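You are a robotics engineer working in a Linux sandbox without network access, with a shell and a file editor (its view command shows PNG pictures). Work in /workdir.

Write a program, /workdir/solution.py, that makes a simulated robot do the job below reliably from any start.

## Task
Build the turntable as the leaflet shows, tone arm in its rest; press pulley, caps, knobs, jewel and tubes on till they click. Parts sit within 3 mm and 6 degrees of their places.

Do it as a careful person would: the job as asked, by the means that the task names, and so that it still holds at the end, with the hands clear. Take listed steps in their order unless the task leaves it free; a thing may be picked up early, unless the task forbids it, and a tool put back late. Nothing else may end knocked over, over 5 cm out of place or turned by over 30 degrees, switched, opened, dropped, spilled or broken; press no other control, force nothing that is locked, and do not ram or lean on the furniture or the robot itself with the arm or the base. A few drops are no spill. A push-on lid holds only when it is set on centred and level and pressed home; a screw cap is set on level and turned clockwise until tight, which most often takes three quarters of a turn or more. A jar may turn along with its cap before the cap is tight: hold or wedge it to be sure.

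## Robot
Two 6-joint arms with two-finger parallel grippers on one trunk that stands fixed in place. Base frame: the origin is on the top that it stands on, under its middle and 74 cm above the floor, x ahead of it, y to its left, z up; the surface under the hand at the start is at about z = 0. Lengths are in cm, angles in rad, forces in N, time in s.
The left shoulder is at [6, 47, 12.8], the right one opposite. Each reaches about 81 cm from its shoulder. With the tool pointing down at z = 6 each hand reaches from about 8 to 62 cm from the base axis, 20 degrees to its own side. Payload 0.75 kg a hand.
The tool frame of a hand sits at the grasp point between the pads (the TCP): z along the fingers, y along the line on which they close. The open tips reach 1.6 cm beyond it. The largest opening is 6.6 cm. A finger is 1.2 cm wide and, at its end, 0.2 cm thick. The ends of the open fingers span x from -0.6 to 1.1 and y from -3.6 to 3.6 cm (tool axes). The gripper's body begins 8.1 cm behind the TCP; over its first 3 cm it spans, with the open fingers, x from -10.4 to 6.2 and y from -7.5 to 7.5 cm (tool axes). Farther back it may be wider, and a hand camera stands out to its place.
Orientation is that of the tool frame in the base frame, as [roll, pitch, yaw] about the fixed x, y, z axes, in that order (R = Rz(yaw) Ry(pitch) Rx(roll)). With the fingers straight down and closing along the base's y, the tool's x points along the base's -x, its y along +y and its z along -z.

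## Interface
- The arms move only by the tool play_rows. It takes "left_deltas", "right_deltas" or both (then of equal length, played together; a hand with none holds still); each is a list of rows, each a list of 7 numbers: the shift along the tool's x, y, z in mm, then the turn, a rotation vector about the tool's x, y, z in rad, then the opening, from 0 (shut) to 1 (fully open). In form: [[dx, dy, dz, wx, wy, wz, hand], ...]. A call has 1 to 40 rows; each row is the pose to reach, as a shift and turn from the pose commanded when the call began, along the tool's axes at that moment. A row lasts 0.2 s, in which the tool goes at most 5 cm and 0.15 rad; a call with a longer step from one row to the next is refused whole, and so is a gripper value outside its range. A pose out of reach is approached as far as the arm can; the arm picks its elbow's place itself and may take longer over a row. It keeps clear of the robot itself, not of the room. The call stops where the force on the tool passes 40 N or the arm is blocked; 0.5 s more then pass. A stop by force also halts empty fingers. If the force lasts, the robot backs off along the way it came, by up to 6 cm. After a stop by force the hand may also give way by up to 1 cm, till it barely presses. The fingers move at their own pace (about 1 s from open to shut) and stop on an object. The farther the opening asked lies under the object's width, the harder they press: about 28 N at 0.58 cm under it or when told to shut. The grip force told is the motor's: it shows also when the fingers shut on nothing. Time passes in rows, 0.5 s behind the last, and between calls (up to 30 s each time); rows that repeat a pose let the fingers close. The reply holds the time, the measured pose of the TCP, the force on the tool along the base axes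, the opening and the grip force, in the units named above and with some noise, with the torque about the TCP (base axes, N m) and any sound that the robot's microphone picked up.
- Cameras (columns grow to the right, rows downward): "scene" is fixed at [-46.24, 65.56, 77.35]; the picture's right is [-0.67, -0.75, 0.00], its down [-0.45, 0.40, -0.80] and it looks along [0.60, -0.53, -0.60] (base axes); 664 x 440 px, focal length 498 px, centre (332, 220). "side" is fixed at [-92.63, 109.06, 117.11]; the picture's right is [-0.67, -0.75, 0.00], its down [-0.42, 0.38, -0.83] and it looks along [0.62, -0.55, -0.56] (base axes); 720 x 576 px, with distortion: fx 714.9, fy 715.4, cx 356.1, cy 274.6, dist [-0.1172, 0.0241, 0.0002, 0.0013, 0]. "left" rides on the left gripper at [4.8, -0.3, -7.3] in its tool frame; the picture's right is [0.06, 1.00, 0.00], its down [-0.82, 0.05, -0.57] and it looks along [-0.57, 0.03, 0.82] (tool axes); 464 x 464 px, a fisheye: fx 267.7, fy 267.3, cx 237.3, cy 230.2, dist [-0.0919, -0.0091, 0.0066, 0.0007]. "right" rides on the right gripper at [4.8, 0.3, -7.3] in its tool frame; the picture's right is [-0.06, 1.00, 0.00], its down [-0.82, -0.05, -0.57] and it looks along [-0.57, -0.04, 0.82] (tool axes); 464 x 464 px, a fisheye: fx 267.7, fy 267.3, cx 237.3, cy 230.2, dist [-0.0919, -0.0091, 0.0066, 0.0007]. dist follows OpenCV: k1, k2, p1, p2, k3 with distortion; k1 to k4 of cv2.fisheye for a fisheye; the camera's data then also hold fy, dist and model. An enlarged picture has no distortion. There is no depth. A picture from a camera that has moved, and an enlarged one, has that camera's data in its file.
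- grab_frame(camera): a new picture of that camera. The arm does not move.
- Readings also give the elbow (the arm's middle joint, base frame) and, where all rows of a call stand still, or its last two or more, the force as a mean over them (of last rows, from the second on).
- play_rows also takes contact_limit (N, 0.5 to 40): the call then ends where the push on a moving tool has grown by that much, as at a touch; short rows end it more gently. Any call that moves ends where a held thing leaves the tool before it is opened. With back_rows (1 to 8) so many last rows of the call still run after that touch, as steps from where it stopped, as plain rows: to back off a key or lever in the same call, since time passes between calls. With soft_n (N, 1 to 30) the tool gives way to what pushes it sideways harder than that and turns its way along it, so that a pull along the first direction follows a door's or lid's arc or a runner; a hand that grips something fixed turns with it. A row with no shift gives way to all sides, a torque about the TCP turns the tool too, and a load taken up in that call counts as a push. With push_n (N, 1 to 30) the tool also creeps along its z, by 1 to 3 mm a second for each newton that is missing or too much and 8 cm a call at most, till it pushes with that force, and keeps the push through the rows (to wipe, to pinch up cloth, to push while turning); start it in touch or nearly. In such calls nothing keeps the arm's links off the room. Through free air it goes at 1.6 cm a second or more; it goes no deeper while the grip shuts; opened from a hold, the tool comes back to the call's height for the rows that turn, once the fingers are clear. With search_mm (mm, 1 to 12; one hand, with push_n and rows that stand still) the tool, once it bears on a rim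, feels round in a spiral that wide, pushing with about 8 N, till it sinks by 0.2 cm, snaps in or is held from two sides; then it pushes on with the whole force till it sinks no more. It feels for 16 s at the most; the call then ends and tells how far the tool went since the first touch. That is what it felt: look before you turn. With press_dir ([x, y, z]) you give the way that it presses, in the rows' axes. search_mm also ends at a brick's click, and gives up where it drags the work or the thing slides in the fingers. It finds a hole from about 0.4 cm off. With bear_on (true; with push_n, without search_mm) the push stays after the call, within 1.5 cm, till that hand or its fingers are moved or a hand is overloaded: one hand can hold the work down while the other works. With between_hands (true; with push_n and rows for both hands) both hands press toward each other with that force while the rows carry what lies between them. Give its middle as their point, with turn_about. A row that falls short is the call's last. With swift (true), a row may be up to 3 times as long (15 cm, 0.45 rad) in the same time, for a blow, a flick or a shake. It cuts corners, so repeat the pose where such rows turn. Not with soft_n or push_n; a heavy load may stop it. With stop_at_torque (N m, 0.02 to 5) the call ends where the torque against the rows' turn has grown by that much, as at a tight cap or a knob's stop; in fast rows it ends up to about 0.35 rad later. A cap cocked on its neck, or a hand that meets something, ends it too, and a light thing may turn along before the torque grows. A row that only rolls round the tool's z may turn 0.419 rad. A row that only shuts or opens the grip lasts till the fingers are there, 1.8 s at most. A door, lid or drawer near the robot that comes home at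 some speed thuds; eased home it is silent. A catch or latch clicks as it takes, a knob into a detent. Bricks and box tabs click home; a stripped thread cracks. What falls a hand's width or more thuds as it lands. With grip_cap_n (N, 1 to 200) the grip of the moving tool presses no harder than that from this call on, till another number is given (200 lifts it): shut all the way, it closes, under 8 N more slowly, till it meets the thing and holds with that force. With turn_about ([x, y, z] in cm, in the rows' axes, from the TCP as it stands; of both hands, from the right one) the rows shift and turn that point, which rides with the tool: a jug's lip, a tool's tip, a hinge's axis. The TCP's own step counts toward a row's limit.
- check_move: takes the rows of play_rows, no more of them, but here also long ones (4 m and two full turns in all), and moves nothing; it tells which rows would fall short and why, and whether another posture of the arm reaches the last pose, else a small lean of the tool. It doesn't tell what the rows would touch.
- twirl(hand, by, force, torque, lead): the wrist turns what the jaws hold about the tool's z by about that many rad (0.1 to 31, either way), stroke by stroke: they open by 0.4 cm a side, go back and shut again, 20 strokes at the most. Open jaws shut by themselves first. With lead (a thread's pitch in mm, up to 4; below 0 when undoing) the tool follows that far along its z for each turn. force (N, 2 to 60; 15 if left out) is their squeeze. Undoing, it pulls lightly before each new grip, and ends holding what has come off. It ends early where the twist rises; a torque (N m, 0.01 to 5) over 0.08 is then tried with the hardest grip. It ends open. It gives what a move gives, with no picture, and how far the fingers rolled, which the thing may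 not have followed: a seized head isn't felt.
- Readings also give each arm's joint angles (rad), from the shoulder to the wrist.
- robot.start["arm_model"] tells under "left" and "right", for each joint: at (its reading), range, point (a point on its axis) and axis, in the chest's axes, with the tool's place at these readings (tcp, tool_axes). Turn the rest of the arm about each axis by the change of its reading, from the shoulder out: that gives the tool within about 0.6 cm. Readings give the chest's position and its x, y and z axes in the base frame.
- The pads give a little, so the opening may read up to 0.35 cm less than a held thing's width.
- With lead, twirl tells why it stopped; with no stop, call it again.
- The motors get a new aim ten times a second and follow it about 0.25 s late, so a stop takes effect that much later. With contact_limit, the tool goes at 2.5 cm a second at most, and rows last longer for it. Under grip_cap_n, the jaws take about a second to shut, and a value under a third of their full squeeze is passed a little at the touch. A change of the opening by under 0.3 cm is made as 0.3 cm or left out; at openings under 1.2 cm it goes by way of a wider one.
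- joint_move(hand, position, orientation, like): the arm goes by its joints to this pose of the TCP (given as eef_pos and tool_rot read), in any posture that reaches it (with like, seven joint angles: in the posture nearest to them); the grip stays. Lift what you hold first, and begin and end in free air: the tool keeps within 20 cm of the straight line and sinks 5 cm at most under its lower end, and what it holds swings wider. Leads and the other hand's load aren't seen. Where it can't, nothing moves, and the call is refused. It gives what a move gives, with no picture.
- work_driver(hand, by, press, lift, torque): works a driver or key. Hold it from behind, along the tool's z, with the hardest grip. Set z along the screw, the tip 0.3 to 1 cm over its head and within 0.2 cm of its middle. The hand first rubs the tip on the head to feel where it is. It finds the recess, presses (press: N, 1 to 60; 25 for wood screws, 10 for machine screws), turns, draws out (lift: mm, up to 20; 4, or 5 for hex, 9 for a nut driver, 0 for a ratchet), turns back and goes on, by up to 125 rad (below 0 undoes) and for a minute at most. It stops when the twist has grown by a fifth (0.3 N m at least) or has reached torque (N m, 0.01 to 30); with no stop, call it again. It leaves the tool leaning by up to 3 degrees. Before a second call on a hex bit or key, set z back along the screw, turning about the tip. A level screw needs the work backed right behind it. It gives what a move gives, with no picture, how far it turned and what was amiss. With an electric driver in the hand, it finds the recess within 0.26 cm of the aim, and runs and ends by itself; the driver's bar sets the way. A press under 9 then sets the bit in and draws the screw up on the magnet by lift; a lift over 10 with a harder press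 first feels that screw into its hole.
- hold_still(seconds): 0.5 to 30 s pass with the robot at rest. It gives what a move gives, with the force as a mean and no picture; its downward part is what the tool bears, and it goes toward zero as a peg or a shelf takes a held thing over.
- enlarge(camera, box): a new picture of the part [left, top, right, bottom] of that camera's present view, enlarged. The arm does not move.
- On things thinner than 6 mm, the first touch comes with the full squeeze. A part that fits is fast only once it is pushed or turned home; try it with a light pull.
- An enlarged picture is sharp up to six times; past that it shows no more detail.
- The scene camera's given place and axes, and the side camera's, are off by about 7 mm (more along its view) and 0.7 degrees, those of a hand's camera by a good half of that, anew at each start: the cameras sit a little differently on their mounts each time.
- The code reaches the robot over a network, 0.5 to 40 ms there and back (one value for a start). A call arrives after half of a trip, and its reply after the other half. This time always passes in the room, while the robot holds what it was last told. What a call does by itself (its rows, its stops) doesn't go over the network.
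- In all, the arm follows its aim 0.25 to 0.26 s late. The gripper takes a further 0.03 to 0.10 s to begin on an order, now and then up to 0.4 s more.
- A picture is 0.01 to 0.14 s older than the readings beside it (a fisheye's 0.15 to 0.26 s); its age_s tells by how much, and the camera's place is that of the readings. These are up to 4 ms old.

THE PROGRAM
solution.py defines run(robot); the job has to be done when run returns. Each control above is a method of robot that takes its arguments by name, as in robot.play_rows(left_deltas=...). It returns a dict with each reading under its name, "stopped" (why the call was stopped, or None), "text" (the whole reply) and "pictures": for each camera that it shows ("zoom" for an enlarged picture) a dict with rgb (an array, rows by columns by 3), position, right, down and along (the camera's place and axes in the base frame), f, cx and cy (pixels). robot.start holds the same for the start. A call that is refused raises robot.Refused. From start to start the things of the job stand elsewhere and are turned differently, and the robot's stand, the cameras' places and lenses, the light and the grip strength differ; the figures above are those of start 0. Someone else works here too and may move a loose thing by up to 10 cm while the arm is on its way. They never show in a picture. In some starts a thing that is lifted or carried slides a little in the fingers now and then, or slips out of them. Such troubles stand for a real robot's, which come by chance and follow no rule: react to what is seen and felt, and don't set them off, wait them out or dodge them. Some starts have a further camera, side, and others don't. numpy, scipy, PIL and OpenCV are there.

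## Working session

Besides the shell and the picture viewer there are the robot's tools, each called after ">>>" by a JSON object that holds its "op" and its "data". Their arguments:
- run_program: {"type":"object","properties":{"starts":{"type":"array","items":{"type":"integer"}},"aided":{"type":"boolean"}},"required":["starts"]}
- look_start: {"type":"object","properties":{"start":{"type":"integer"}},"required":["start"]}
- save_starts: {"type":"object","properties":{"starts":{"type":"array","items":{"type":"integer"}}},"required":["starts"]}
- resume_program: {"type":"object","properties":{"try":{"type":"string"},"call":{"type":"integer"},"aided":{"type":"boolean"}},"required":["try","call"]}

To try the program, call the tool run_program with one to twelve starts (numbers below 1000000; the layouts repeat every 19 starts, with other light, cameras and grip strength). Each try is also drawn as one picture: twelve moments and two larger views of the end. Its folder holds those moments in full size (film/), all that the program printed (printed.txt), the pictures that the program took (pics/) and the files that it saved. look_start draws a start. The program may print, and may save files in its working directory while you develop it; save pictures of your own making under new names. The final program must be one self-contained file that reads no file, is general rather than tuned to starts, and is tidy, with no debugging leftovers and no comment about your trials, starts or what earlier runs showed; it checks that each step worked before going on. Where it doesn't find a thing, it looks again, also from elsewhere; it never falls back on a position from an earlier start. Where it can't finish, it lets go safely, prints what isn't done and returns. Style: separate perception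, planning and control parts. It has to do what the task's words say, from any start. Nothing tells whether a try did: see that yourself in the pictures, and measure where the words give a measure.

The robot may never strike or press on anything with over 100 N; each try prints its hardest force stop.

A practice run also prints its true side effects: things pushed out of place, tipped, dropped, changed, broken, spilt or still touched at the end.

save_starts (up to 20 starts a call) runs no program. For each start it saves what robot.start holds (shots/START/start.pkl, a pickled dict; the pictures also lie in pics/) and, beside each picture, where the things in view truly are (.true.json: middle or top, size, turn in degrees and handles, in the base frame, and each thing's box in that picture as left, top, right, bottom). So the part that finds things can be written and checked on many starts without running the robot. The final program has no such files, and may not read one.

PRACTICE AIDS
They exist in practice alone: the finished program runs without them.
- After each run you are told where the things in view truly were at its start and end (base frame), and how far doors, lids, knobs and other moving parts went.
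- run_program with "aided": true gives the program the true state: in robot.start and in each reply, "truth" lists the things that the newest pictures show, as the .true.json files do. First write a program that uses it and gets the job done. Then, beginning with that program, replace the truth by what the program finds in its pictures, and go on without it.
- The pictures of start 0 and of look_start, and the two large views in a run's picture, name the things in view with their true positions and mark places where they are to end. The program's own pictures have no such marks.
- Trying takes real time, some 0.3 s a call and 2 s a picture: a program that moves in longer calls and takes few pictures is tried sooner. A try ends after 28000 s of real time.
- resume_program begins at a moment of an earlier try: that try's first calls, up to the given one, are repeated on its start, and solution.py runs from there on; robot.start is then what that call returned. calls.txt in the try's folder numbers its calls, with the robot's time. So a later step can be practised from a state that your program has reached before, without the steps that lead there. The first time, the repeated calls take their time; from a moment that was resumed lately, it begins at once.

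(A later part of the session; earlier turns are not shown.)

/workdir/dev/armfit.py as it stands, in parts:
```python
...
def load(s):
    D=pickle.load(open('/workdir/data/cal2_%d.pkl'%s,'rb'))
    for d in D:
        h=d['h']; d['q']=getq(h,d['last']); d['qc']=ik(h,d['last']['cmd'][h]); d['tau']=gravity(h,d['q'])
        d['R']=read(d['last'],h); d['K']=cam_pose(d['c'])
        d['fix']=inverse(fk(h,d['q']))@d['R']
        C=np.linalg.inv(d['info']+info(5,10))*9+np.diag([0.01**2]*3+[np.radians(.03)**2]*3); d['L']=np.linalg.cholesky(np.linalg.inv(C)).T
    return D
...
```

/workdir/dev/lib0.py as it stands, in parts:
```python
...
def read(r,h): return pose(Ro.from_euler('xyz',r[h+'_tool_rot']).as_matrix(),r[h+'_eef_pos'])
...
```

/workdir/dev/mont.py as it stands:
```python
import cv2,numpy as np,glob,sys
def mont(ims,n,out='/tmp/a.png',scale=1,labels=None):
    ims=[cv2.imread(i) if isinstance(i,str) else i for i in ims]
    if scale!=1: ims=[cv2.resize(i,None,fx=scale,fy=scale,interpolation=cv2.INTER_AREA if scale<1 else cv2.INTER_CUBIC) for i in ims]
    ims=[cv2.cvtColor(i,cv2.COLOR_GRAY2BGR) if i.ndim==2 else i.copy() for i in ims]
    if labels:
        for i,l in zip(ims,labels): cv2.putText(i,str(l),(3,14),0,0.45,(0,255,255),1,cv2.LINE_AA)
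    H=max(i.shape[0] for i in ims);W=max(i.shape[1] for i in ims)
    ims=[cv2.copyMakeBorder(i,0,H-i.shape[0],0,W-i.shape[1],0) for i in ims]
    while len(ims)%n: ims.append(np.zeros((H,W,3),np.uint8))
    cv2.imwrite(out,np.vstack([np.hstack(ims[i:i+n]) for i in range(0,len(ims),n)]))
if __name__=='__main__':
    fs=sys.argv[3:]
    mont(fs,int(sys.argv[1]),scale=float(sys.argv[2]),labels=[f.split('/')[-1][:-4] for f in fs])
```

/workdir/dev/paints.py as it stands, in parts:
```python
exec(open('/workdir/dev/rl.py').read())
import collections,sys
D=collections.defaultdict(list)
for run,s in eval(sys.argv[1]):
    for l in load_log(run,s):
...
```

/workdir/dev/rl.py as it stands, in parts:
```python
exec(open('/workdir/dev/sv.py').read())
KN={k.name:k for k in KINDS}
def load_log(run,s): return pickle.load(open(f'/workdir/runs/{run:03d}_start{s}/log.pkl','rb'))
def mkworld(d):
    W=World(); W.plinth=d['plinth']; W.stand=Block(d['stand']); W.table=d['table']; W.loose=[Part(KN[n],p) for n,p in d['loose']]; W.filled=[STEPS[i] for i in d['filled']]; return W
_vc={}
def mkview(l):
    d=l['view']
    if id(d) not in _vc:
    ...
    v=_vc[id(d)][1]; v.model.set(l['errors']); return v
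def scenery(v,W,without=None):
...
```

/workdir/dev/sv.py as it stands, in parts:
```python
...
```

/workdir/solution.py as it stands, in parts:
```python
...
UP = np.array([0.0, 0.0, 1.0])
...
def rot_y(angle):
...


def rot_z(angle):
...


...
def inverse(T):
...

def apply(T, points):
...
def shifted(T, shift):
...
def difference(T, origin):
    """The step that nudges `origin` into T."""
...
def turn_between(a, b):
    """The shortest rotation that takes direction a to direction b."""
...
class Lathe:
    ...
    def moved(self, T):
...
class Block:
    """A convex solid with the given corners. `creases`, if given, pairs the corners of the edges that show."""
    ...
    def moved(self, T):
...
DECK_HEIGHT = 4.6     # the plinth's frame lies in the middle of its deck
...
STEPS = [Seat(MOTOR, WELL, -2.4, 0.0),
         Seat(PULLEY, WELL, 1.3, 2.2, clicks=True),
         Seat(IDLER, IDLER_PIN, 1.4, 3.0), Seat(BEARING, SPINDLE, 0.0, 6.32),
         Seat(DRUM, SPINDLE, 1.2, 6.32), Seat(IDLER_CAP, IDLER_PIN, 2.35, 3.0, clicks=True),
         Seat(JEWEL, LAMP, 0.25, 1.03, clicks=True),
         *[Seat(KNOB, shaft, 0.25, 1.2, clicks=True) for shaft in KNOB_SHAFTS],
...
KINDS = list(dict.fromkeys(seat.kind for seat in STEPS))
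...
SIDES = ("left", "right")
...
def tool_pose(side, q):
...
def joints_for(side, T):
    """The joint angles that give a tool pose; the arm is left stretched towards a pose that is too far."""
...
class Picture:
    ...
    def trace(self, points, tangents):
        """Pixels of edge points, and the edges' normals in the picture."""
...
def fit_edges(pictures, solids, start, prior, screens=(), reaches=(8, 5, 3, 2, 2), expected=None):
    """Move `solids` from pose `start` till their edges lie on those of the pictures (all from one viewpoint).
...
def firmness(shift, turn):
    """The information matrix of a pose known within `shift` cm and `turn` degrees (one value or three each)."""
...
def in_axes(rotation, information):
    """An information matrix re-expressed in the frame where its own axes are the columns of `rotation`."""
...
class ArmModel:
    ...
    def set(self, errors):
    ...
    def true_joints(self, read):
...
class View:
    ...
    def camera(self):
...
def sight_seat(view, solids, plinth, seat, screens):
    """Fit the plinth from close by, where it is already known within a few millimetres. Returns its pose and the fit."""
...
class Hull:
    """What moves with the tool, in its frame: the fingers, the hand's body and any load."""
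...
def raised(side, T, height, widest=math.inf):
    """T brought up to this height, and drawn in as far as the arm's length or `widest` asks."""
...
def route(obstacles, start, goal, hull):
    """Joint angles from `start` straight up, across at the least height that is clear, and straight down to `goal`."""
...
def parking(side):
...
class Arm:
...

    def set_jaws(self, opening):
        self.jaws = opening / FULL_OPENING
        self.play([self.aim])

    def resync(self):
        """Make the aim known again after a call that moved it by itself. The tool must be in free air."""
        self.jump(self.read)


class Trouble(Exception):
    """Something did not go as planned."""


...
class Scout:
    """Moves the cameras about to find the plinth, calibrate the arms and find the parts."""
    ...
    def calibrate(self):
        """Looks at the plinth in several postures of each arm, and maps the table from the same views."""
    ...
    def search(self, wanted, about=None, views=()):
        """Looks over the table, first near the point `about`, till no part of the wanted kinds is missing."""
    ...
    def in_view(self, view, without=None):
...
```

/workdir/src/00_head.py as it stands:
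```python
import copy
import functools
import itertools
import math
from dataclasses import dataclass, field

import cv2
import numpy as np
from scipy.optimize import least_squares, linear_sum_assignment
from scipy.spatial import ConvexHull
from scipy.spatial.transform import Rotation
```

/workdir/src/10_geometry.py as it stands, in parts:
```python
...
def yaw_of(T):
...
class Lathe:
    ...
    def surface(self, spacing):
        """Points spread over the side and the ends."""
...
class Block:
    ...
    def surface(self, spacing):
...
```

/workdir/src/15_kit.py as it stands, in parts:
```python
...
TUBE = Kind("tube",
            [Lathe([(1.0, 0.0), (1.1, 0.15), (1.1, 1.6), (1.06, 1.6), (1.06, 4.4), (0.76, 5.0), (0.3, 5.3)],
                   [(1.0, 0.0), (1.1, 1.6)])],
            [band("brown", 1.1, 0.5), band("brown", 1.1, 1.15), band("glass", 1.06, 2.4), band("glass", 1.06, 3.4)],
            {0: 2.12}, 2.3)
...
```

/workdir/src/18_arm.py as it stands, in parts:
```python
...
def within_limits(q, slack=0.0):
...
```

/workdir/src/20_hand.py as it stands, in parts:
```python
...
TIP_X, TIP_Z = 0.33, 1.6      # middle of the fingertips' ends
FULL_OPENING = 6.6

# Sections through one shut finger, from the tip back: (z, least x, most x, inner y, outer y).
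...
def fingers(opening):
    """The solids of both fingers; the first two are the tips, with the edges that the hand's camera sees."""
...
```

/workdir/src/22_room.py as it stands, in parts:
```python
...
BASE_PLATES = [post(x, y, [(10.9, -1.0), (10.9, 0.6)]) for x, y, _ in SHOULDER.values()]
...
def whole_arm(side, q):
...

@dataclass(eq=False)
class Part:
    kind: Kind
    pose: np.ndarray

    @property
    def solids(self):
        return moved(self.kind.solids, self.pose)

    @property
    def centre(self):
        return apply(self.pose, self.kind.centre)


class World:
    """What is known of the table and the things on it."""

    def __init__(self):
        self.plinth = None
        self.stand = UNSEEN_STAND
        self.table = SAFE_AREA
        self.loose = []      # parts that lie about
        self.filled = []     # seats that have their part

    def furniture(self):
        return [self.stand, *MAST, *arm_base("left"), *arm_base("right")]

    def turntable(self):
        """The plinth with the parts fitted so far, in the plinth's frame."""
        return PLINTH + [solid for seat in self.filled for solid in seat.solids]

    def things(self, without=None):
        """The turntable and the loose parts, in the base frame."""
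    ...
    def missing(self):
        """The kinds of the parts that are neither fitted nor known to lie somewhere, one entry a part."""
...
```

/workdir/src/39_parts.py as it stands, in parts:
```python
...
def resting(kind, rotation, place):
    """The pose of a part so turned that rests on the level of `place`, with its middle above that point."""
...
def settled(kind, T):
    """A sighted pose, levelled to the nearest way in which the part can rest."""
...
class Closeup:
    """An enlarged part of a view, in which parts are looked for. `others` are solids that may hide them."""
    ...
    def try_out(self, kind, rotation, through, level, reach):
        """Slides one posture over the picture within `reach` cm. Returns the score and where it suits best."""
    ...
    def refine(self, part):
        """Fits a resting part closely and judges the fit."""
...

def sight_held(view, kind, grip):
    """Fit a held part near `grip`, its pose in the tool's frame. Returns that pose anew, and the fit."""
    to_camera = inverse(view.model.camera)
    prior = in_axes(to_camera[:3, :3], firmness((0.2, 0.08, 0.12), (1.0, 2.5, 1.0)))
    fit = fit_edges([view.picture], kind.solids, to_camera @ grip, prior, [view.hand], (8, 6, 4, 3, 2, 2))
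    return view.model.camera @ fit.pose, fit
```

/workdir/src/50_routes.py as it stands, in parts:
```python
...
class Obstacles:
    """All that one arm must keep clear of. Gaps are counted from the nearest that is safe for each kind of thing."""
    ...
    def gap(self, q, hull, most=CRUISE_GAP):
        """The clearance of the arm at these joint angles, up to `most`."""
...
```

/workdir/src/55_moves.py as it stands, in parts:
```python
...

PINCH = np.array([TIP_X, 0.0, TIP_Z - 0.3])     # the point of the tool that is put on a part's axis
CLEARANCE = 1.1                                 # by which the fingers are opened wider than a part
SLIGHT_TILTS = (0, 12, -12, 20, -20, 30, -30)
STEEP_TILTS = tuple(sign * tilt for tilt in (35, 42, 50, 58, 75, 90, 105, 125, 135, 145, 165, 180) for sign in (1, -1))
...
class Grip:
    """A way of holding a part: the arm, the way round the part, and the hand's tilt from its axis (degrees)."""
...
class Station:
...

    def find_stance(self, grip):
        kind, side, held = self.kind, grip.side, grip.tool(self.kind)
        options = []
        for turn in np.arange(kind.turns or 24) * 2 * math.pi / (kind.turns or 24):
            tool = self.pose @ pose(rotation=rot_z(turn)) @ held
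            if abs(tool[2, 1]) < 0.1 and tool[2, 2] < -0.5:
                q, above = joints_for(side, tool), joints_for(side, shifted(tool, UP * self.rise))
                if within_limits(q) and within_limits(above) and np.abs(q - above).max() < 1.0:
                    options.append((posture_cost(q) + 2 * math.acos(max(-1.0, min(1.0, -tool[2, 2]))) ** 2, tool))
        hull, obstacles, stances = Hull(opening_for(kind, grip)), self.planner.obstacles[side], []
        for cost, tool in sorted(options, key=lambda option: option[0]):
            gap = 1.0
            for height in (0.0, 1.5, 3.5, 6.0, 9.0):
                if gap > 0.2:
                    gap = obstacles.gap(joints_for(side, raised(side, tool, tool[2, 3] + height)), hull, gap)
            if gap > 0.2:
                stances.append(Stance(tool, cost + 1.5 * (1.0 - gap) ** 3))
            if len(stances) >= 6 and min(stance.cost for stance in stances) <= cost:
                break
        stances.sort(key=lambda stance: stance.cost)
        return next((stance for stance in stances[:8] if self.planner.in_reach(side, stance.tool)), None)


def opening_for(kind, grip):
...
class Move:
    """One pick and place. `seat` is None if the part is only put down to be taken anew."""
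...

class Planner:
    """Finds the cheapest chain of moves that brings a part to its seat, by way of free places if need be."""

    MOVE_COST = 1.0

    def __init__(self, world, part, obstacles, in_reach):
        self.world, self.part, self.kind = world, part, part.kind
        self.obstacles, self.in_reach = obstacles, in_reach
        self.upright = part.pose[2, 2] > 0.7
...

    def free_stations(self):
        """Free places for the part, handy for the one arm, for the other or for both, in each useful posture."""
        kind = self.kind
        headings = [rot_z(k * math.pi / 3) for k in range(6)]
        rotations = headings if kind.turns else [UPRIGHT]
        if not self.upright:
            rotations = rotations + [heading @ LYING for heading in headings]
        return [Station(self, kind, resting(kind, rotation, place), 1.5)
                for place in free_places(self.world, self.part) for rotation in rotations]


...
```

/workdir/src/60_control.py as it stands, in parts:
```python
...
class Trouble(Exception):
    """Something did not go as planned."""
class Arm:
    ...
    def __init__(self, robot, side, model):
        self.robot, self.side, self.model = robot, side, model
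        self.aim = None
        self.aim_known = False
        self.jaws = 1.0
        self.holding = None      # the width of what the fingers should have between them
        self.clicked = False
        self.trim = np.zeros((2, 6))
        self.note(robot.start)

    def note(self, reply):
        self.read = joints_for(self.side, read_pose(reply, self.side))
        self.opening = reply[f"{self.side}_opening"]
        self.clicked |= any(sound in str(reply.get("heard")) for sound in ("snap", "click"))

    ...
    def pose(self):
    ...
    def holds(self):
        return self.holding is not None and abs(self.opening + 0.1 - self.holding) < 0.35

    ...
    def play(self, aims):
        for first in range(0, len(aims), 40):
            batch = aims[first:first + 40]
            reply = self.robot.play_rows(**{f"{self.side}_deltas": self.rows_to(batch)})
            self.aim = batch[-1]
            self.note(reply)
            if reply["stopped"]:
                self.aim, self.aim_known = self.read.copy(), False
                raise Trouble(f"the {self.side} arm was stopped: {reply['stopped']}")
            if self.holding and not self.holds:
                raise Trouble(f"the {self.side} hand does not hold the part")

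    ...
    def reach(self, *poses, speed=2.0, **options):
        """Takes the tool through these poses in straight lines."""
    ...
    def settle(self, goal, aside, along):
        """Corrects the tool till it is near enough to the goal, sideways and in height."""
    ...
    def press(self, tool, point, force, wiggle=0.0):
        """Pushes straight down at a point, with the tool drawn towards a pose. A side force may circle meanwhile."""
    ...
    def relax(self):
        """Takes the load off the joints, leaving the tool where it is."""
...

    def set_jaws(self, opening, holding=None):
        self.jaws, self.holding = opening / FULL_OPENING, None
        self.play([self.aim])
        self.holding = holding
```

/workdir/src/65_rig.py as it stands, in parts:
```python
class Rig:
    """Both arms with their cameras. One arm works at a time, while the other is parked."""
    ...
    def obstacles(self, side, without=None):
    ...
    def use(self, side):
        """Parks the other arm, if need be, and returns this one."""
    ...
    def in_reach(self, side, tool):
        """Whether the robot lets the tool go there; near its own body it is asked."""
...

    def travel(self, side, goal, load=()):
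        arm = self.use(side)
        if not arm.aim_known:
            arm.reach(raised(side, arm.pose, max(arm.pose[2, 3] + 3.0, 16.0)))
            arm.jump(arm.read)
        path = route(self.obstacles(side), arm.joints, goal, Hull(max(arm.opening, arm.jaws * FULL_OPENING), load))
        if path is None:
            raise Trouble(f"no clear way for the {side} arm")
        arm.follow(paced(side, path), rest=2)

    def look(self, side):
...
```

```bash
cd /workdir && cat > dev/ed.py <<'E'
def sub(path, a, b):
    path='/workdir/'+path; s=open(path).read(); assert s.count(a)==1,(path,a[:60],s.count(a)); open(path,'w').write(s.replace(a,b))
def between(path, a, b, new):
    "replace from the start of a up to (not including) b; b None = end of file"
    path='/workdir/'+path; s=open(path).read(); assert s.count(a)==1,(path,a[:60],s.count(a)); i=s.index(a); j=len(s) if b is None else s.index(b,i); open(path,'w').write(s[:i]+new+s[j:])
E
python3 - <<'E'
exec(open('/workdir/dev/ed.py').read())
sub('src/00_head.py','import copy\n','import collections\nimport copy\n')
sub('src/60_control.py','''any(sound in str(reply.get("heard")) for sound in ("snap", "click"))''','''any(sound in reply["text"].partition("heard:")[2] for sound in ("snap", "click"))''')
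sub('src/60_control.py','''        self.holding = None      # the width of what the fingers should have between them
''','''        self.load = None         # the part that the fingers should hold, with its pose in the tool's frame
        self.load_width = 0.0
''')
sub('src/60_control.py','''self.holding is not None and abs(self.opening + 0.1 - self.holding) < 0.35''','''self.load is not None and abs(self.opening + 0.1 - self.load_width) < 0.35''')
sub('src/60_control.py','''            if self.holding and not self.holds:''','''            if self.load and not self.holds:''')
between('src/60_control.py','    def set_jaws(',None,'''    def set_jaws(self, opening):
        self.jaws, self.load = opening / FULL_OPENING, None
        self.play([self.aim])

    def grasp(self, load, width):
        """Shuts the fingers and checks that they have met something of this width."""
        self.set_jaws(0.0)
        self.load, self.load_width = load, width
        self.play([self.aim])


''')
sub('src/65_rig.py','def travel(self, side, goal, load=()):','def travel(self, side, goal):')
sub('src/65_rig.py','''        path = route(self.obstacles(side), arm.joints, goal, Hull(max(arm.opening, arm.jaws * FULL_OPENING), load))
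''','''        hull = Hull(max(arm.opening, arm.jaws * FULL_OPENING), arm.load.solids if arm.load else ())
        path = route(self.obstacles(side), arm.joints, goal, hull)
''')
sub('src/22_room.py','''        return apply(self.pose, self.kind.centre)

''','''        return apply(self.pose, self.kind.centre)

    @property
    def level(self):
        """The height of what it rests on."""
        lowest = apply(self.pose, self.kind.points)[:, 2].min()
        return next((level for level in (0.0, DECK_HEIGHT) if abs(lowest - level) < 0.6), lowest)

''')
# planner: lazy reach checks
between('src/55_moves.py','@dataclass\nclass Stance','    def find_stance','''@dataclass
class Stance:
    """The tool's pose for a grip on a part that rests somewhere, and how awkward that is."""
    tool: np.ndarray
    cost: float
    confirmed: bool = False


class Station:
    """A pose in which a part rests, to be taken from or brought to. `rise` is the straight way above it."""

    def __init__(self, planner, kind, at, rise):
        self.planner, self.kind, self.pose, self.rise = planner, kind, at, rise
        self._stances = {}

    def stance(self, grip):
        """The best stance for this grip, or None."""
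        if grip not in self._stances:
            self._stances[grip] = self.find_stances(grip)
        return next(iter(self._stances[grip]), None)

    def confirm(self, grip):
        """Strikes off the best stances for a grip till the robot allows one. Returns whether the first stands."""
        stances, first = self._stances[grip], self.stance(grip)
        while stances and not stances[0].confirmed:
            stances[0].confirmed = self.planner.in_reach(grip.side, stances[0].tool)
            if not stances[0].confirmed:
                stances.pop(0)
        return first.confirmed

''')
sub('src/55_moves.py','def find_stance(self','def find_stances(self')
sub('src/55_moves.py','''        stances.sort(key=lambda stance: stance.cost)
        return next((stance for stance in stances[:8] if self.planner.in_reach(side, stance.tool)), None)
''','''        return sorted(stances, key=lambda stance: stance.cost)[:8]
''')
between('src/55_moves.py','class Planner:','    def free_stations','''Link = collections.namedtuple("Link", "cost grip start end")


class Planner:
    """Finds the cheapest chain of moves that brings a part to its seat, by way of free places if need be.

    `failures` counts, by grip, the attempts that have come to nothing.
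    """

    MOVE_COST = 1.0

    def __init__(self, world, part, obstacles, in_reach, failures):
        self.world, self.part, self.kind = world, part, part.kind
        self.obstacles, self.in_reach, self.failures = obstacles, in_reach, failures
        self.upright = part.pose[2, 2] > 0.7
        tilts = SLIGHT_TILTS + (() if self.upright else STEEP_TILTS)
        self.grips = [Grip(side, spin, tilt) for tilt in tilts for side in SIDES for spin in self.kind.widths]

    def first_move(self, seat):
        start = Station(self, self.kind, self.part.pose, 1.5)
        goal = Station(self, self.kind, self.world.plinth @ seat.pose, seat.mouth - seat.height + 1.0)
        while chain := self.cheapest_chain(start, goal):
            if all(station.confirm(link.grip) for link in chain for station in (link.start, link.end)):
                _, grip, _, end = chain[0]
                return Move(self.part, grip, start.stance(grip).tool, end.stance(grip).tool,
                            seat if end is goal else None, sum(link.cost for link in chain))
        return None

    def cheapest_chain(self, start, goal):
        best, least, visited = None, 30.0, set()
        queue = [(0.0, start, [])]
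        while queue:
            queue.sort(key=lambda entry: entry[0])
            spent, here, chain = queue.pop(0)
            if last := self.link(here, goal, least - spent):
                best, least = chain + [last], spent + last.cost
            if least - spent > 2 * self.MOVE_COST + (0.0 if self.upright else 2.0):
                for stop in self.free_stations:
                    if stop not in visited and (step := self.link(here, stop, least - spent - self.MOVE_COST)):
                        visited.add(stop)
                        queue.append((spent + step.cost, stop, chain + [step]))
        return best

    def link(self, start, end, limit):
        """The cheapest single move between two stations that costs less than `limit`, or None."""
        best = None
        for grip in self.grips:
            cost = self.MOVE_COST + 0.3 * self.failures[grip]
            leaning = sum(2 * math.radians(grip.tilt if at.pose[2, 2] > 0 else 180 - abs(grip.tilt)) ** 2
                          for at in (start, end) if abs(at.pose[2, 2]) > 0.7)
            if cost + leaning < limit and start.stance(grip) and end.stance(grip):
                cost += start.stance(grip).cost + end.stance(grip).cost
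                if cost < limit:
                    limit, best = cost, Link(cost, grip, start, end)
        return best

    @functools.cached_property
''')
open('/workdir/src/55_moves.py','a').write('''class Approach:
    """The straight way down of a held part to its seat, turned as little as can be from how the tool stands now."""

    def __init__(self, seat, plinth, held, tool):
        at, now, turns = plinth @ seat.pose, (tool @ held)[:3, :3], seat.kind.turns
        options = [at[:3, :3] @ rot_z(2 * math.pi * k / turns) for k in range(turns)]
        options = options or [turn_between(now[:, 2], at[:3, 2]) @ now]
        self.home = pose(at[:3, 3], max(options, key=lambda rotation: np.trace(rotation @ now.T)))
        self.held = held

    def tool(self, height):
        """The tool's pose with the part so high above its home."""
        return self.home @ pose(UP * height) @ inverse(self.held)

    def foot(self, tool):
        return (tool @ self.held)[:3, 3]

    def height(self, tool):
        return (self.foot(tool) - self.home[:3, 3]) @ self.home[:3, 2]


''')
between('src/39_parts.py','def sight_held(',None,'''def sight_held(view, load):
    """Fits a held part, which may have slid down or swung in the fingers. Returns its pose in the tool, and the fit."""
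    to_camera = inverse(view.model.camera)
    prior = in_axes(to_camera[:3, :3], firmness((0.2, 0.08, 0.12), (1.0, 2.5, 1.0)))
    down = view.model.camera[:3, :3] @ view.camera[2, :3] * -1.0
    best = None
    for slide, swing in itertools.product((0.0, 0.35, 0.7), (0.0, 0.2, -0.2)):
        start = pose(PINCH + slide * down, rot_y(swing)) @ pose(-PINCH) @ load.pose
        fit = fit_edges([view.picture], load.kind.solids, to_camera @ start, prior, [view.hand], (8, 6, 4, 3, 2, 2))
        if best is None or fit.support > best.support + 0.06:
            best = fit
    return view.model.camera @ best.pose, best


def sight_fitted(view, world, seat):
    """Fits a part that should be home. Returns its step from there, in the base frame, and the fit."""
    back = inverse(view.camera)
    others = world.turntable()
    plinth = sight_seat(view, others, world.plinth, seat, [view.hand])[0]
    prior = in_axes(back[:3, :3], firmness((0.03, 0.03, 0.5), (2.0, 2.0, 3.0)))
    fit = fit_edges([view.picture], seat.kind.solids, back @ plinth @ seat.pose, prior,
                    view.screens(moved(others, plinth)), (12, 8, 6, 4, 3, 2))
    return difference(view.camera @ fit.pose, plinth @ seat.pose), fit


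''')
# PINCH belongs to the hand
sub('src/55_moves.py','''PINCH = np.array([TIP_X, 0.0, TIP_Z - 0.3])     # the point of the tool that is put on a part's axis
CLEARANCE = 1.1                                 # by''','''CLEARANCE = 1.1     # by''')
sub('src/20_hand.py','''FULL_OPENING = 6.6
''','''PINCH = np.array([TIP_X, 0.0, TIP_Z - 0.3])     # the point of the tool that is put on a part's axis
FULL_OPENING = 6.6
''')
E
cat > src/80_fitter.py <<'E'
# =============================================================================
# Control: taking the parts and fitting them
# =============================================================================

RECOGNISED = 0.42        # the score from which a part is believed to be where it was expected
HOME = 0.25              # a part that is nearer than this to its home is down
CLICK_FORCES = (16.0, 24.0, 30.0, 34.0)
AIM_OFFSETS = [(0, 0, 0)] * 3 + [(0.12, 0, 0), (-0.12, 0, 0), (0, 0.12, 0), (0, -0.12, 0)]


class Fitter:
    """Brings the parts to their seats one at a time, and checks each step."""

    def __init__(self, rig, scout):
        self.rig, self.scout, self.world = rig, scout, rig.world
        self.last_place = None      # where a part that has gone missing was last known to be

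    def fit(self, seat):
        failures = collections.Counter()
        for _ in range(12):
            move = self.choose(seat, failures)
            try:
                if self.pick(move):
                    if move.seat:
                        return self.insert(move)
                    self.put_down(move, move.place)
            except Trouble as trouble:
                print(f"{seat.kind.name}: {trouble}; trying again")
                failures[move.grip] += 1
                self.recover(move)
        raise Trouble(f"the {seat.kind.name} could not be fitted")

    def choose(self, seat, failures):
        """The next move towards filling a seat. Missing parts are looked for first."""
        rig = self.rig
        if self.last_place is not None:
            self.scout.search(KINDS, self.last_place)
            self.last_place = None
        moves = [Planner(self.world, part, {side: rig.obstacles(side, part) for side in SIDES}, rig.in_reach,
                         failures).first_move(seat) for part in self.world.loose if part.kind is seat.kind]
        if not any(moves):
            raise Trouble(f"the {seat.kind.name} " + ("cannot be reached" if moves else "is not to be found"))
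        return min(filter(None, moves), key=lambda move: move.cost)

    def pick(self, move):
        """Looks at the part from just above, and takes it if it lies as was planned for."""
        part, side, kind = move.part, move.grip.side, move.part.kind
        arm = self.rig.use(side)
        arm.jaws = opening_for(kind, move.grip) / FULL_OPENING
        rise = apply(part.pose, kind.points)[:, 2].max() - apply(move.pick, PINCH)[2] + 2.2
        self.rig.travel(side, joints_for(side, raised(side, move.pick, move.pick[2, 3] + rise)))
        view = self.rig.look(side)
        closeup = Closeup(view, view.picture, self.scout.in_view(view, part))
        sighting = closeup.refine(closeup.try_out(kind, part.pose[:3, :3], part.centre, part.level, 1.5)[1])
        self.world.loose.remove(part)
        self.last_place = part.centre
        if sighting.score < RECOGNISED:
            return False
        held = inverse(move.pick) @ part.pose
        goal = sighting.part.pose @ inverse(held)
        if np.linalg.norm(sighting.part.centre - part.centre) > 1.0:
            self.world.loose.append(sighting.part)
            return False
        move.pick = goal
        arm.reach(raised(side, goal, goal[2, 3] + rise - 1.0), shifted(goal, UP), goal, speed=1.5)
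        arm.settle(goal, 0.12, 0.1)
        if arm.pose[2, 3] > goal[2, 3] + 0.4:
            raise Trouble("the fingers came down on something")
        actual = inverse(arm.pose) @ sighting.part.pose
        arm.grasp(Part(kind, shifted(actual, (held - actual)[:3, 3] * [0, 1, 0])), kind.widths[move.grip.spin])
        self.last_place = None
        return True

    def look_at_load(self, arm):
        """Learns how the part sits in the fingers. Returns the view."""
        view = self.rig.look(arm.side)
        held, fit = sight_held(view, arm.load)
        if fit.support > 0.25:
            arm.load.pose = held
        return view

    def put_down(self, move, tool):
        """Sets the held part down where it would rest with the tool at this pose."""
        arm, kind = self.rig.arms[move.grip.side], move.part.kind
        level = Part(kind, tool @ inverse(move.grip.tool(kind))).level
        self.rig.travel(arm.side, joints_for(arm.side, shifted(tool, 1.5 * UP)))
        self.look_at_load(arm)
        part = Part(kind, settled(kind, tool @ arm.load.pose))
        part.pose = resting(kind, part.pose[:3, :3], np.array([*part.centre[:2], level]))
        goal = part.pose @ inverse(arm.load.pose)
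        arm.reach(goal, speed=0.6)
        arm.settle(goal, 0.2, 0.06)
        self.let_go(arm)
        self.world.loose.append(part)

    def let_go(self, arm):
        """Opens the fingers and draws them up clear of the part."""
        top = apply(arm.pose @ arm.load.pose, arm.load.kind.points)[:, 2].max()
        arm.set_jaws(min(arm.load_width + 0.8, FULL_OPENING))
        arm.reach(raised(arm.side, arm.pose, arm.pose[2, 3] + top - apply(arm.pose, PINCH)[2] + 2.5), free=False)

    def insert(self, move):
        arm, seat = self.rig.arms[move.grip.side], move.seat
        depth = seat.mouth - seat.height
        hover = raised(arm.side, move.place, move.place[2, 3] + depth + 1.2)
        self.rig.travel(arm.side, joints_for(arm.side, hover))
        for offset in AIM_OFFSETS:
            way = self.take_aim(arm, seat, offset)
            arm.reach(way.tool(depth + 0.4), speed=0.8)
            arm.settle(way.tool(depth + 0.4), 0.06, 0.2)
            if self.slide_down(arm, way, depth, HOME + 0.2 * seat.clicks):
                break
            arm.relax()
            arm.reach(raised(arm.side, arm.pose, hover[2, 3]), hover, speed=1.0, free=False)
        else:
            raise Trouble("it does not go onto its seat")
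        self.press_home(arm, way, seat)
        self.last_place = way.home[:3, 3]
        self.let_go(arm)
        self.check_fitted(arm, seat)
        self.world.filled.append(seat)
        self.last_place = None

    def take_aim(self, arm, seat, offset):
        """Sights the held part and its seat in one picture."""
        view = self.look_at_load(arm)
        screens = [view.hand, (arm.load.solids, inverse(arm.model.camera))]
        plinth, fit = sight_seat(view, self.world.turntable(), self.world.plinth, seat, screens)
        if fit.support < 0.3:
            raise Trouble("the plinth is not where it was")
        return Approach(seat, shifted(plinth, offset), arm.load.pose, arm.pose)

    def slide_down(self, arm, way, depth, near):
        """Lowers the part step by step, and jiggles it where it sticks. Returns whether it came `near` its home."""
        stuck = 0
        while (height := way.height(arm.pose)) > near and stuck < 4:
            if stuck:
                arm.press(way.tool(height - 0.1), way.foot(arm.pose), 2.0 + 2.0 * stuck, wiggle=1.5)
            else:
                step = min(height, height - depth + 0.5 if height > depth - 0.3 else 1.2)
                arm.reach(way.tool(height - step), speed=0.25 if height > depth - 0.3 else 0.8, free=False)
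            gained = height - way.height(arm.pose)
            stuck = 0 if gained > (0.25 if stuck else step - 0.25) else stuck + 1
        return height <= near

    def press_home(self, arm, way, seat):
        start, arm.clicked = way.tool(way.height(arm.pose)), False
        for force in CLICK_FORCES if seat.clicks else (4.0,):
            arm.press(shifted(start, UP * (arm.pose[2, 3] - start[2, 3])), way.foot(arm.pose), force)
            if arm.clicked:
                break
        arm.relax()
        if seat.clicks and not arm.clicked:
            print(f"{seat.kind.name}: no click heard")

    def check_fitted(self, arm, seat):
        step, fit = sight_fitted(self.rig.look(arm.side), self.world, seat)

    def recover(self, move):
        """Leaves the hand empty and in free air after something has gone wrong."""
        arm = self.rig.arms[move.grip.side]
        if arm.holds:
            return self.put_down(move, move.pick)
        if arm.load:
            self.last_place = (arm.pose @ arm.load.pose)[:3, 3]
        arm.set_jaws(opening_for(move.part.kind, move.grip))
        arm.reach(raised(arm.side, arm.pose, arm.pose[2, 3] + 4.0), free=False)


E
cat > src/90_run.py <<'E'
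def run(robot):
    world = World()
    rig = Rig(robot, world)
    scout = Scout(rig)
    fitter = Fitter(rig, scout)
    try:
        rig.begin()
        scout.search(KINDS, views=scout.calibrate())
        for seat in STEPS:
            fitter.fit(seat)
    except (Trouble, robot.Refused) as trouble:
        print(f"Stopped: {trouble}.")
    rig.travel(rig.working, parking(rig.working))
    undone = [seat.kind.name for seat in STEPS if seat not in world.filled]
    print("Not fitted: " + ", ".join(undone) if undone else "The turntable is built.")
E
cat > dev/hooks.py <<'E'


# ---- development hooks (never in the final program)
import pickle, time, traceback, base64, zlib
LOG=[]; CALLS=[]; DEV={}; RESUME=None
def say(*a): print(*[np.round(x,2).tolist() if isinstance(x,(np.ndarray,float,np.floating)) else x for x in a])
def pack(c):
    c=dict(c); c['png']=cv2.imencode('.png',np.asarray(c.pop('rgb'))[...,::-1])[1]; return c
def hook(owner,name):
    def deco(f):
        old=owner[name] if isinstance(owner,dict) else getattr(owner,name)
        new=lambda *a,**k: f(old,*a,**k)
        owner.__setitem__(name,new) if isinstance(owner,dict) else setattr(owner,name,new)
    return deco
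@hook(Picture,'__init__')
def _(old,self,data): old(self,data); self.data=data
def vdump(view):
    if not hasattr(view,'dump'): view.dump=dict(h=view.side,q=view.read,op=view.opening,c=pack(view.picture.data),nominal=view.model.nominal_camera)
    return dict(view=view.dump,errors=view.model.errors.copy())
def wdump(w): return dict(plinth=w.plinth,stand=w.stand.corners,table=w.table,loose=[(p.kind.name,p.pose.copy()) for p in w.loose],filled=[STEPS.index(s) for s in w.filled])
def log(what,view=None,**k): LOG.append(dict(what=what,n=len(CALLS),step=DEV.get('step'),world=wdump(DEV['rig'].world),**(vdump(view) if view else {}),**k))
class Counting:
    def __init__(self,robot): self._r=robot
    def __getattr__(self,name):
        f=getattr(self._r,name)
        if name in('start','Refused') or not callable(f): return f
        def g(**k):
            c=dict(name=name,step=DEV.get('step'),phase=DEV.get('phase')); CALLS.append(c); r=f(**k)
            if name in('play_rows','joint_move'):
                c.update({x:r.get(x) for x in('time_s','stopped','heard')})
                if r['stopped'] or r.get('heard') not in(None,'snap'): say('   !',len(CALLS),c['phase'],r['stopped'],r.get('heard'))
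            return r
        return g
@hook(Rig,'__init__')
def _(old,self,robot,world): DEV['rig']=self; old(self,robot,world)
@hook(Arm,'note')
def _(old,self,r):
    old(self,r); s=self.side
    if CALLS: CALLS[-1].update(side=s,aim=None if self.aim is None else self.aim.copy(),read=self.read,op=self.opening,F=r[s+'_contact_force'],T=r[s+'_wrist_torque'],grip=r[s+'_grip_force'])
@hook(Rig,'look')
def _(old,self,side):
    v=old(self,side); a=self.arms[side]; log('look',v,phase=DEV.get('phase'),load=a.load and (a.load.kind.name,a.load.pose.copy())); return v
@hook(Rig,'zoom')
def _(old,self,view,point,radius):
    p=old(self,view,point,radius); log('zoom',view,zoom=pack(p.data),point=point,radius=radius); return p
def phased(cls,name):
    @hook(cls,name)
    def _(old,*a,**k):
        was=DEV.get('phase'); DEV['phase']=name
        try: return old(*a,**k)
        finally: DEV['phase']=was
for n in('pick','put_down','insert','take_aim','slide_down','press_home','check_fitted','recover','let_go'): phased(Fitter,n)
for n in('search','calibrate'): phased(Scout,n)
def snapshot(f):
    r=f.rig; return dict(world=wdump(r.world),working=r.working,arms={s:dict(nominal=a.model.nominal_camera,errors=a.model.errors.copy(),aim=a.aim.copy(),jaws=a.jaws,trim=a.trim.copy(),known=a.aim_known) for s,a in r.arms.items()})
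@hook(Fitter,'fit')
def _(old,self,seat):
    i=DEV['step']=STEPS.index(seat)
    if seat in self.world.filled: return
    if i>=DEV.get('until',99): raise Trouble('dev stop')
    log('step',state=snapshot(self)); say(i,seat.kind.name,'call',len(CALLS)); return old(self,seat)
@hook(Fitter,'choose')
def _(old,self,*a):
    t=time.process_time(); m=old(self,*a); say(' move',m.grip.side,m.grip.spin,m.grip.tilt,'seat' if m.seat else 'relay',m.part.centre,'cost',m.cost,'cpu',round(time.process_time()-t)); log('move',kind=m.part.kind.name,pose=m.part.pose.copy(),pick=m.pick,place=m.place); return m
@hook(Closeup,'refine')
def _(old,self,part):
    s=old(self,part)
    if DEV.get('phase')=='pick': say(' hover',s.score,s.part.centre)
    return s
@hook(globals(),'sight_held')
def _(old,view,load):
    g,f=old(view,load); d=difference(g,load.pose); say(' held',f.support,d[:3],np.degrees(d[3:]).round(0)); return g,f
@hook(globals(),'sight_fitted')
def _(old,*a):
    r=old(*a); d,f=r[:2]; say(' after',f.support,d[:3],np.degrees(d[3:]).round(0)); return r
@hook(Fitter,'slide_down')
def _(old,self,arm,way,*a):
    k=len(CALLS); off=lambda q: way.foot(tool_pose(arm.side,arm.model.true_joints(q)))-way.home[:3,3]
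    try: return old(self,arm,way,*a)
    finally: say(' down',off(CALLS[k-1]['read']),[round(float(off(c['read'])[2]),2) for c in CALLS[k:] if 'read' in c],off(arm.read)[:2]); DEV['way']=way
@hook(Fitter,'press_home')
def _(old,self,arm,way,*a):
    k=len(CALLS); off=lambda q: way.foot(tool_pose(arm.side,arm.model.true_joints(q)))-way.home[:3,3]
    try: return old(self,arm,way,*a)
    finally: say(' press',*[(np.round(c['F']).astype(int).tolist(),round(float(off(c['read'])[2]),2),c['heard'] or '') for c in CALLS[k:] if 'read' in c],'snaps',sum(c.get('heard')=='snap' for c in CALLS if c['step']==DEV['step']))
@hook(Scout,'search')
def _(old,self,*a,**k):
    n=len(CALLS); m=[x.name for x in self.world.missing()]; r=old(self,*a,**k); say(' search',m if len(m)<5 else len(m),'->',[x.name for x in self.world.missing()],'calls',len(CALLS)-n); return r
@hook(globals(),'run')
def _(old,robot):
    try:
        if RESUME:
            S=pickle.loads(zlib.decompress(base64.b64decode(RESUME))); KN={k.name:k for k in KINDS}; CALLS.extend(dict(name='old',step=None) for _ in range(S['n']))
            def begin(rig):
                W,d=rig.world,S['world']; W.plinth=d['plinth']; W.stand=Block(d['stand']); W.table=d['table']; W.loose=[Part(KN[n],p) for n,p in d['loose']]; W.filled=[STEPS[i] for i in d['filled']]; rig.working=S['working']
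                for s,a in rig.arms.items():
                    d=S['arms'][s]; a.model.nominal_camera=d['nominal']; a.model.set(d['errors']); a.aim,a.jaws,a.trim,a.aim_known=d['aim'],d['jaws'],d['trim'],d['known']
            robot.start.setdefault('pictures',{})
            for s in SIDES: robot.start['pictures'].setdefault(s,dict(position=[0,0,0],right=[1,0,0],down=[0,1,0],along=[0,0,1]))
            Rig.begin=begin; Scout.calibrate=lambda self: []
        old(Counting(robot))
    except Exception: print(traceback.format_exc()[-900:])
    log('end'); pickle.dump(LOG,open('log.pkl','wb')); pickle.dump(CALLS,open('calls.pkl','wb'))
    print('\n'*12)
E
cat > dev/res.py <<'E'
# res.py run start step [until] : builds solution.py that resumes at the beginning of that step; prints the call number
import sys,pickle,base64,zlib,os
run,s,step=map(int,sys.argv[1:4]); L=pickle.load(open(f'/workdir/runs/{run:03d}_start{s}/log.pkl','rb'))
l=[l for l in L if l['what']=='step' and l['step']==step][0]; S=dict(l['state'],n=l['n'])
open('/tmp/resume.py','w').write("RESUME=%r\n"%base64.b64encode(zlib.compress(pickle.dumps(S))).decode()+(f"DEV['until']={sys.argv[4]}\n" if len(sys.argv)>4 else ''))
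os.system('/workdir/dev/build.sh dev/hooks.py /tmp/resume.py'); print(f'{run:03d}_start{s}',l['n'])
E
dev/build.sh dev/hooks.py && python3 -c "
exec(open('solution.py').read())" && python3 -m pyflakes src/*.py 2>&1 | grep -v "undefined name" | head
```

```text
python3.13: No module named pyflakes
```

```bash
cd /workdir && python3 - <<'E'
exec(open('/workdir/dev/ed.py').read())
sub('dev/hooks.py',"Scout.calibrate=lambda self: []","Scout.calibrate=lambda self: self.last_view.update({s:self.rig.look(s) for s in SIDES}) or []")
E
cat > dev/plantest.py <<'E'
exec(open('/workdir/dev/rl.py').read())
import sys,time
def obst(W,side,part):
    o=SIDES[side=='left']; return Obstacles(side,W,whole_arm(o,parking(o)),part)
def plan_all(W,verbose=True):
    for seat in STEPS:
        if seat in W.filled: continue
        t=time.time(); out=[]
        for _ in range(4):
            ms=[Planner(W,p,{s:obst(W,s,p) for s in SIDES},lambda s,T:True,collections.Counter()).first_move(seat) for p in W.loose if p.kind is seat.kind]
            if not any(ms):
                print('NONE',seat.kind.name,[p.centre.round(1) for p in W.loose if p.kind is seat.kind]); break
            m=min(filter(None,ms),key=lambda m:m.cost); out.append(f'{m.grip.side[0]}{m.grip.tilt}({m.cost:.1f})')
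            if m.seat: W.loose.remove(m.part); break
            m.part.pose=m.place@inverse(m.pick)@m.part.pose
        W.filled.append(seat)
        if verbose: print(seat.kind.name[:9],'>'.join(out),f'{time.time()-t:.0f}s',end=' | ')
    print()
def top(W,s=6):
    im=np.full((82*s,160*s,3),255,np.uint8); px=lambda p:np.stack([(80-p[:,1])*s,(76-p[:,0])*s],1).astype(np.int32)
    for so in W.furniture()+BASE_PLATES+W.things():
        cv2.polylines(im,[cv2.convexHull(px(so.surface(0.5 if so.slim else 2)))],True,(0,0,0),1)
    return im
if __name__=='__main__' and len(sys.argv)>2:
    for s in map(int,sys.argv[2:]):
        W=mkworld(load_log(int(sys.argv[1]),s)[-1]['world']); cv2.imwrite(f'/tmp/top{s}.png',top(W)); print(s,W.plinth[:2,3],np.degrees(yaw_of(W.plinth))); plan_all(W)
E
(python3 dev/plantest.py 11 2 > /tmp/p2 & python3 dev/plantest.py 11 6 > /tmp/p6; wait); cat /tmp/p2 /tmp/p6; python3 dev/mont.py 2 0.8 /tmp/top2.png /tmp/top6.png; nproc
```

```text
2 [31.566 -3.744] -90.92971781151142
motor l0(1.7) 1s | motor pul r12(1.8) 1s | idler whe l0(1.3) 1s | thrust be l0(1.1) 0s | drive dru l0(1.0) 0s | idler cap r12(1.8) 1s | lamp jewe r0(1.4) 2s | knob r12(1.2) 2s | knob r0(1.0) 0s | knob r0(1.0) 0s | capacitor r0(1.0) 0s | tube r-50(3.6) 7s | tube r90(4.6)>l50(3.5) 6s | NONE tube [array([48.3, -1. ,  1.1])]
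tube  0s | platter l0(1.0) 0s | spindle c r0(1.4) 1s | arm rest r0(1.0) 0s | arm pilla r0(1.0) 0s | tone arm r-30(2.6) 0s | counterwe r0(1.0) 0s | 
6 [27.861  1.66 ] -89.87197253547824
motor l0(1.7) 1s | motor pul r0(2.3)>l0(1.1) 7s | idler whe l0(1.2) 1s | thrust be l0(1.1) 0s | drive dru l0(1.1) 0s | idler cap r20(2.2) 3s | lamp jewe r0(1.4) 1s | knob r20(1.6) 2s | knob r0(1.0) 0s | knob r0(1.0) 0s | capacitor r0(1.0) 0s | tube r50(3.6) 7s | tube r-58(3.9) 7s | tube r-90(4.6)>r50(3.6) 8s | platter l0(1.0) 0s | spindle c r12(1.5) 1s | arm rest r0(1.0) 0s | arm pilla r0(1.0) 0s | NONE tone arm [array([ 22.5, -19.5,   1.5])]
tone arm  0s | counterwe r0(1.1) 0s | 
2
```

View /tmp/a.png

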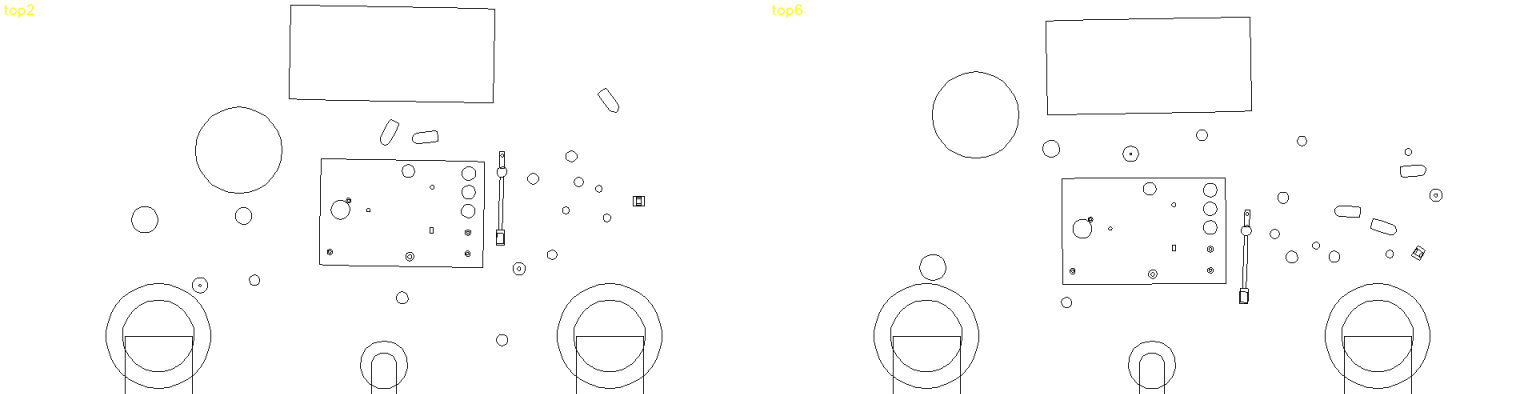

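```bash
cd /workdir && cat > /tmp/d.py <<'E'
import sys; sys.argv=sys.argv[:1]
exec(open('/workdir/dev/plantest.py').read())
W=mkworld(load_log(11,2)[-1]['world'])
part=min(W.loose,key=lambda p:np.linalg.norm(p.centre-[48.3,-1,1])); print(part.pose)
W.filled=STEPS[:13]; W.loose=[p for p in W.loose if p is part or p.kind in [s.kind for s in STEPS[14:]]]
for side in SIDES:
  O=obst(W,side,part)
  for tilt in (35,42,50,58,75,90,105,125,135,145):
   for sg in (1,-1):
    g=Grip(side,0,tilt*sg); held=g.tool(TUBE)
    for turn in np.arange(24)*math.pi/12:
        tool=part.pose@pose(rotation=rot_z(turn))@held
        if abs(tool[2,1])<0.1 and tool[2,2]<-0.5:
            q=joints_for(side,tool)
            if within_limits(q): print(side,tilt*sg,q.round(2),round(O.gap(q,Hull(3.2)),2))
E
python3 /tmp/d.py
```

```text
[[-0.    -0.465 -0.885 50.62 ]
 [ 0.    -0.885  0.465 -2.248]
 [-1.    -0.     0.     1.091]
 [ 0.     0.     0.     1.   ]]
left 35 [-0.98  0.72  1.51  1.54  0.4   1.3 ] -2.15
left -35 [-0.98  0.72  1.49  1.49  0.4  -1.79] -1.82
left 42 [-0.96  0.72  1.43  1.04  0.41  1.8 ] -1.8
left -42 [-0.96  0.72  1.4   1.    0.42 -1.29] -1.7
left 50 [-0.95  0.74  1.31  0.6   0.53  2.24] -2.52
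left -50 [-0.94  0.75  1.28  0.58  0.55 -0.87] -1.26
left 58 [-0.93  0.79  1.16  0.35  0.72  2.49] -2.5
left -58 [-0.92  0.8   1.12  0.34  0.74 -0.63] -1.2
left 75 [-0.88  1.02  0.61  0.11  1.27  2.72] -0.42
left -75 [-0.88  1.07  0.5   0.1   1.32 -0.41] -0.26
```

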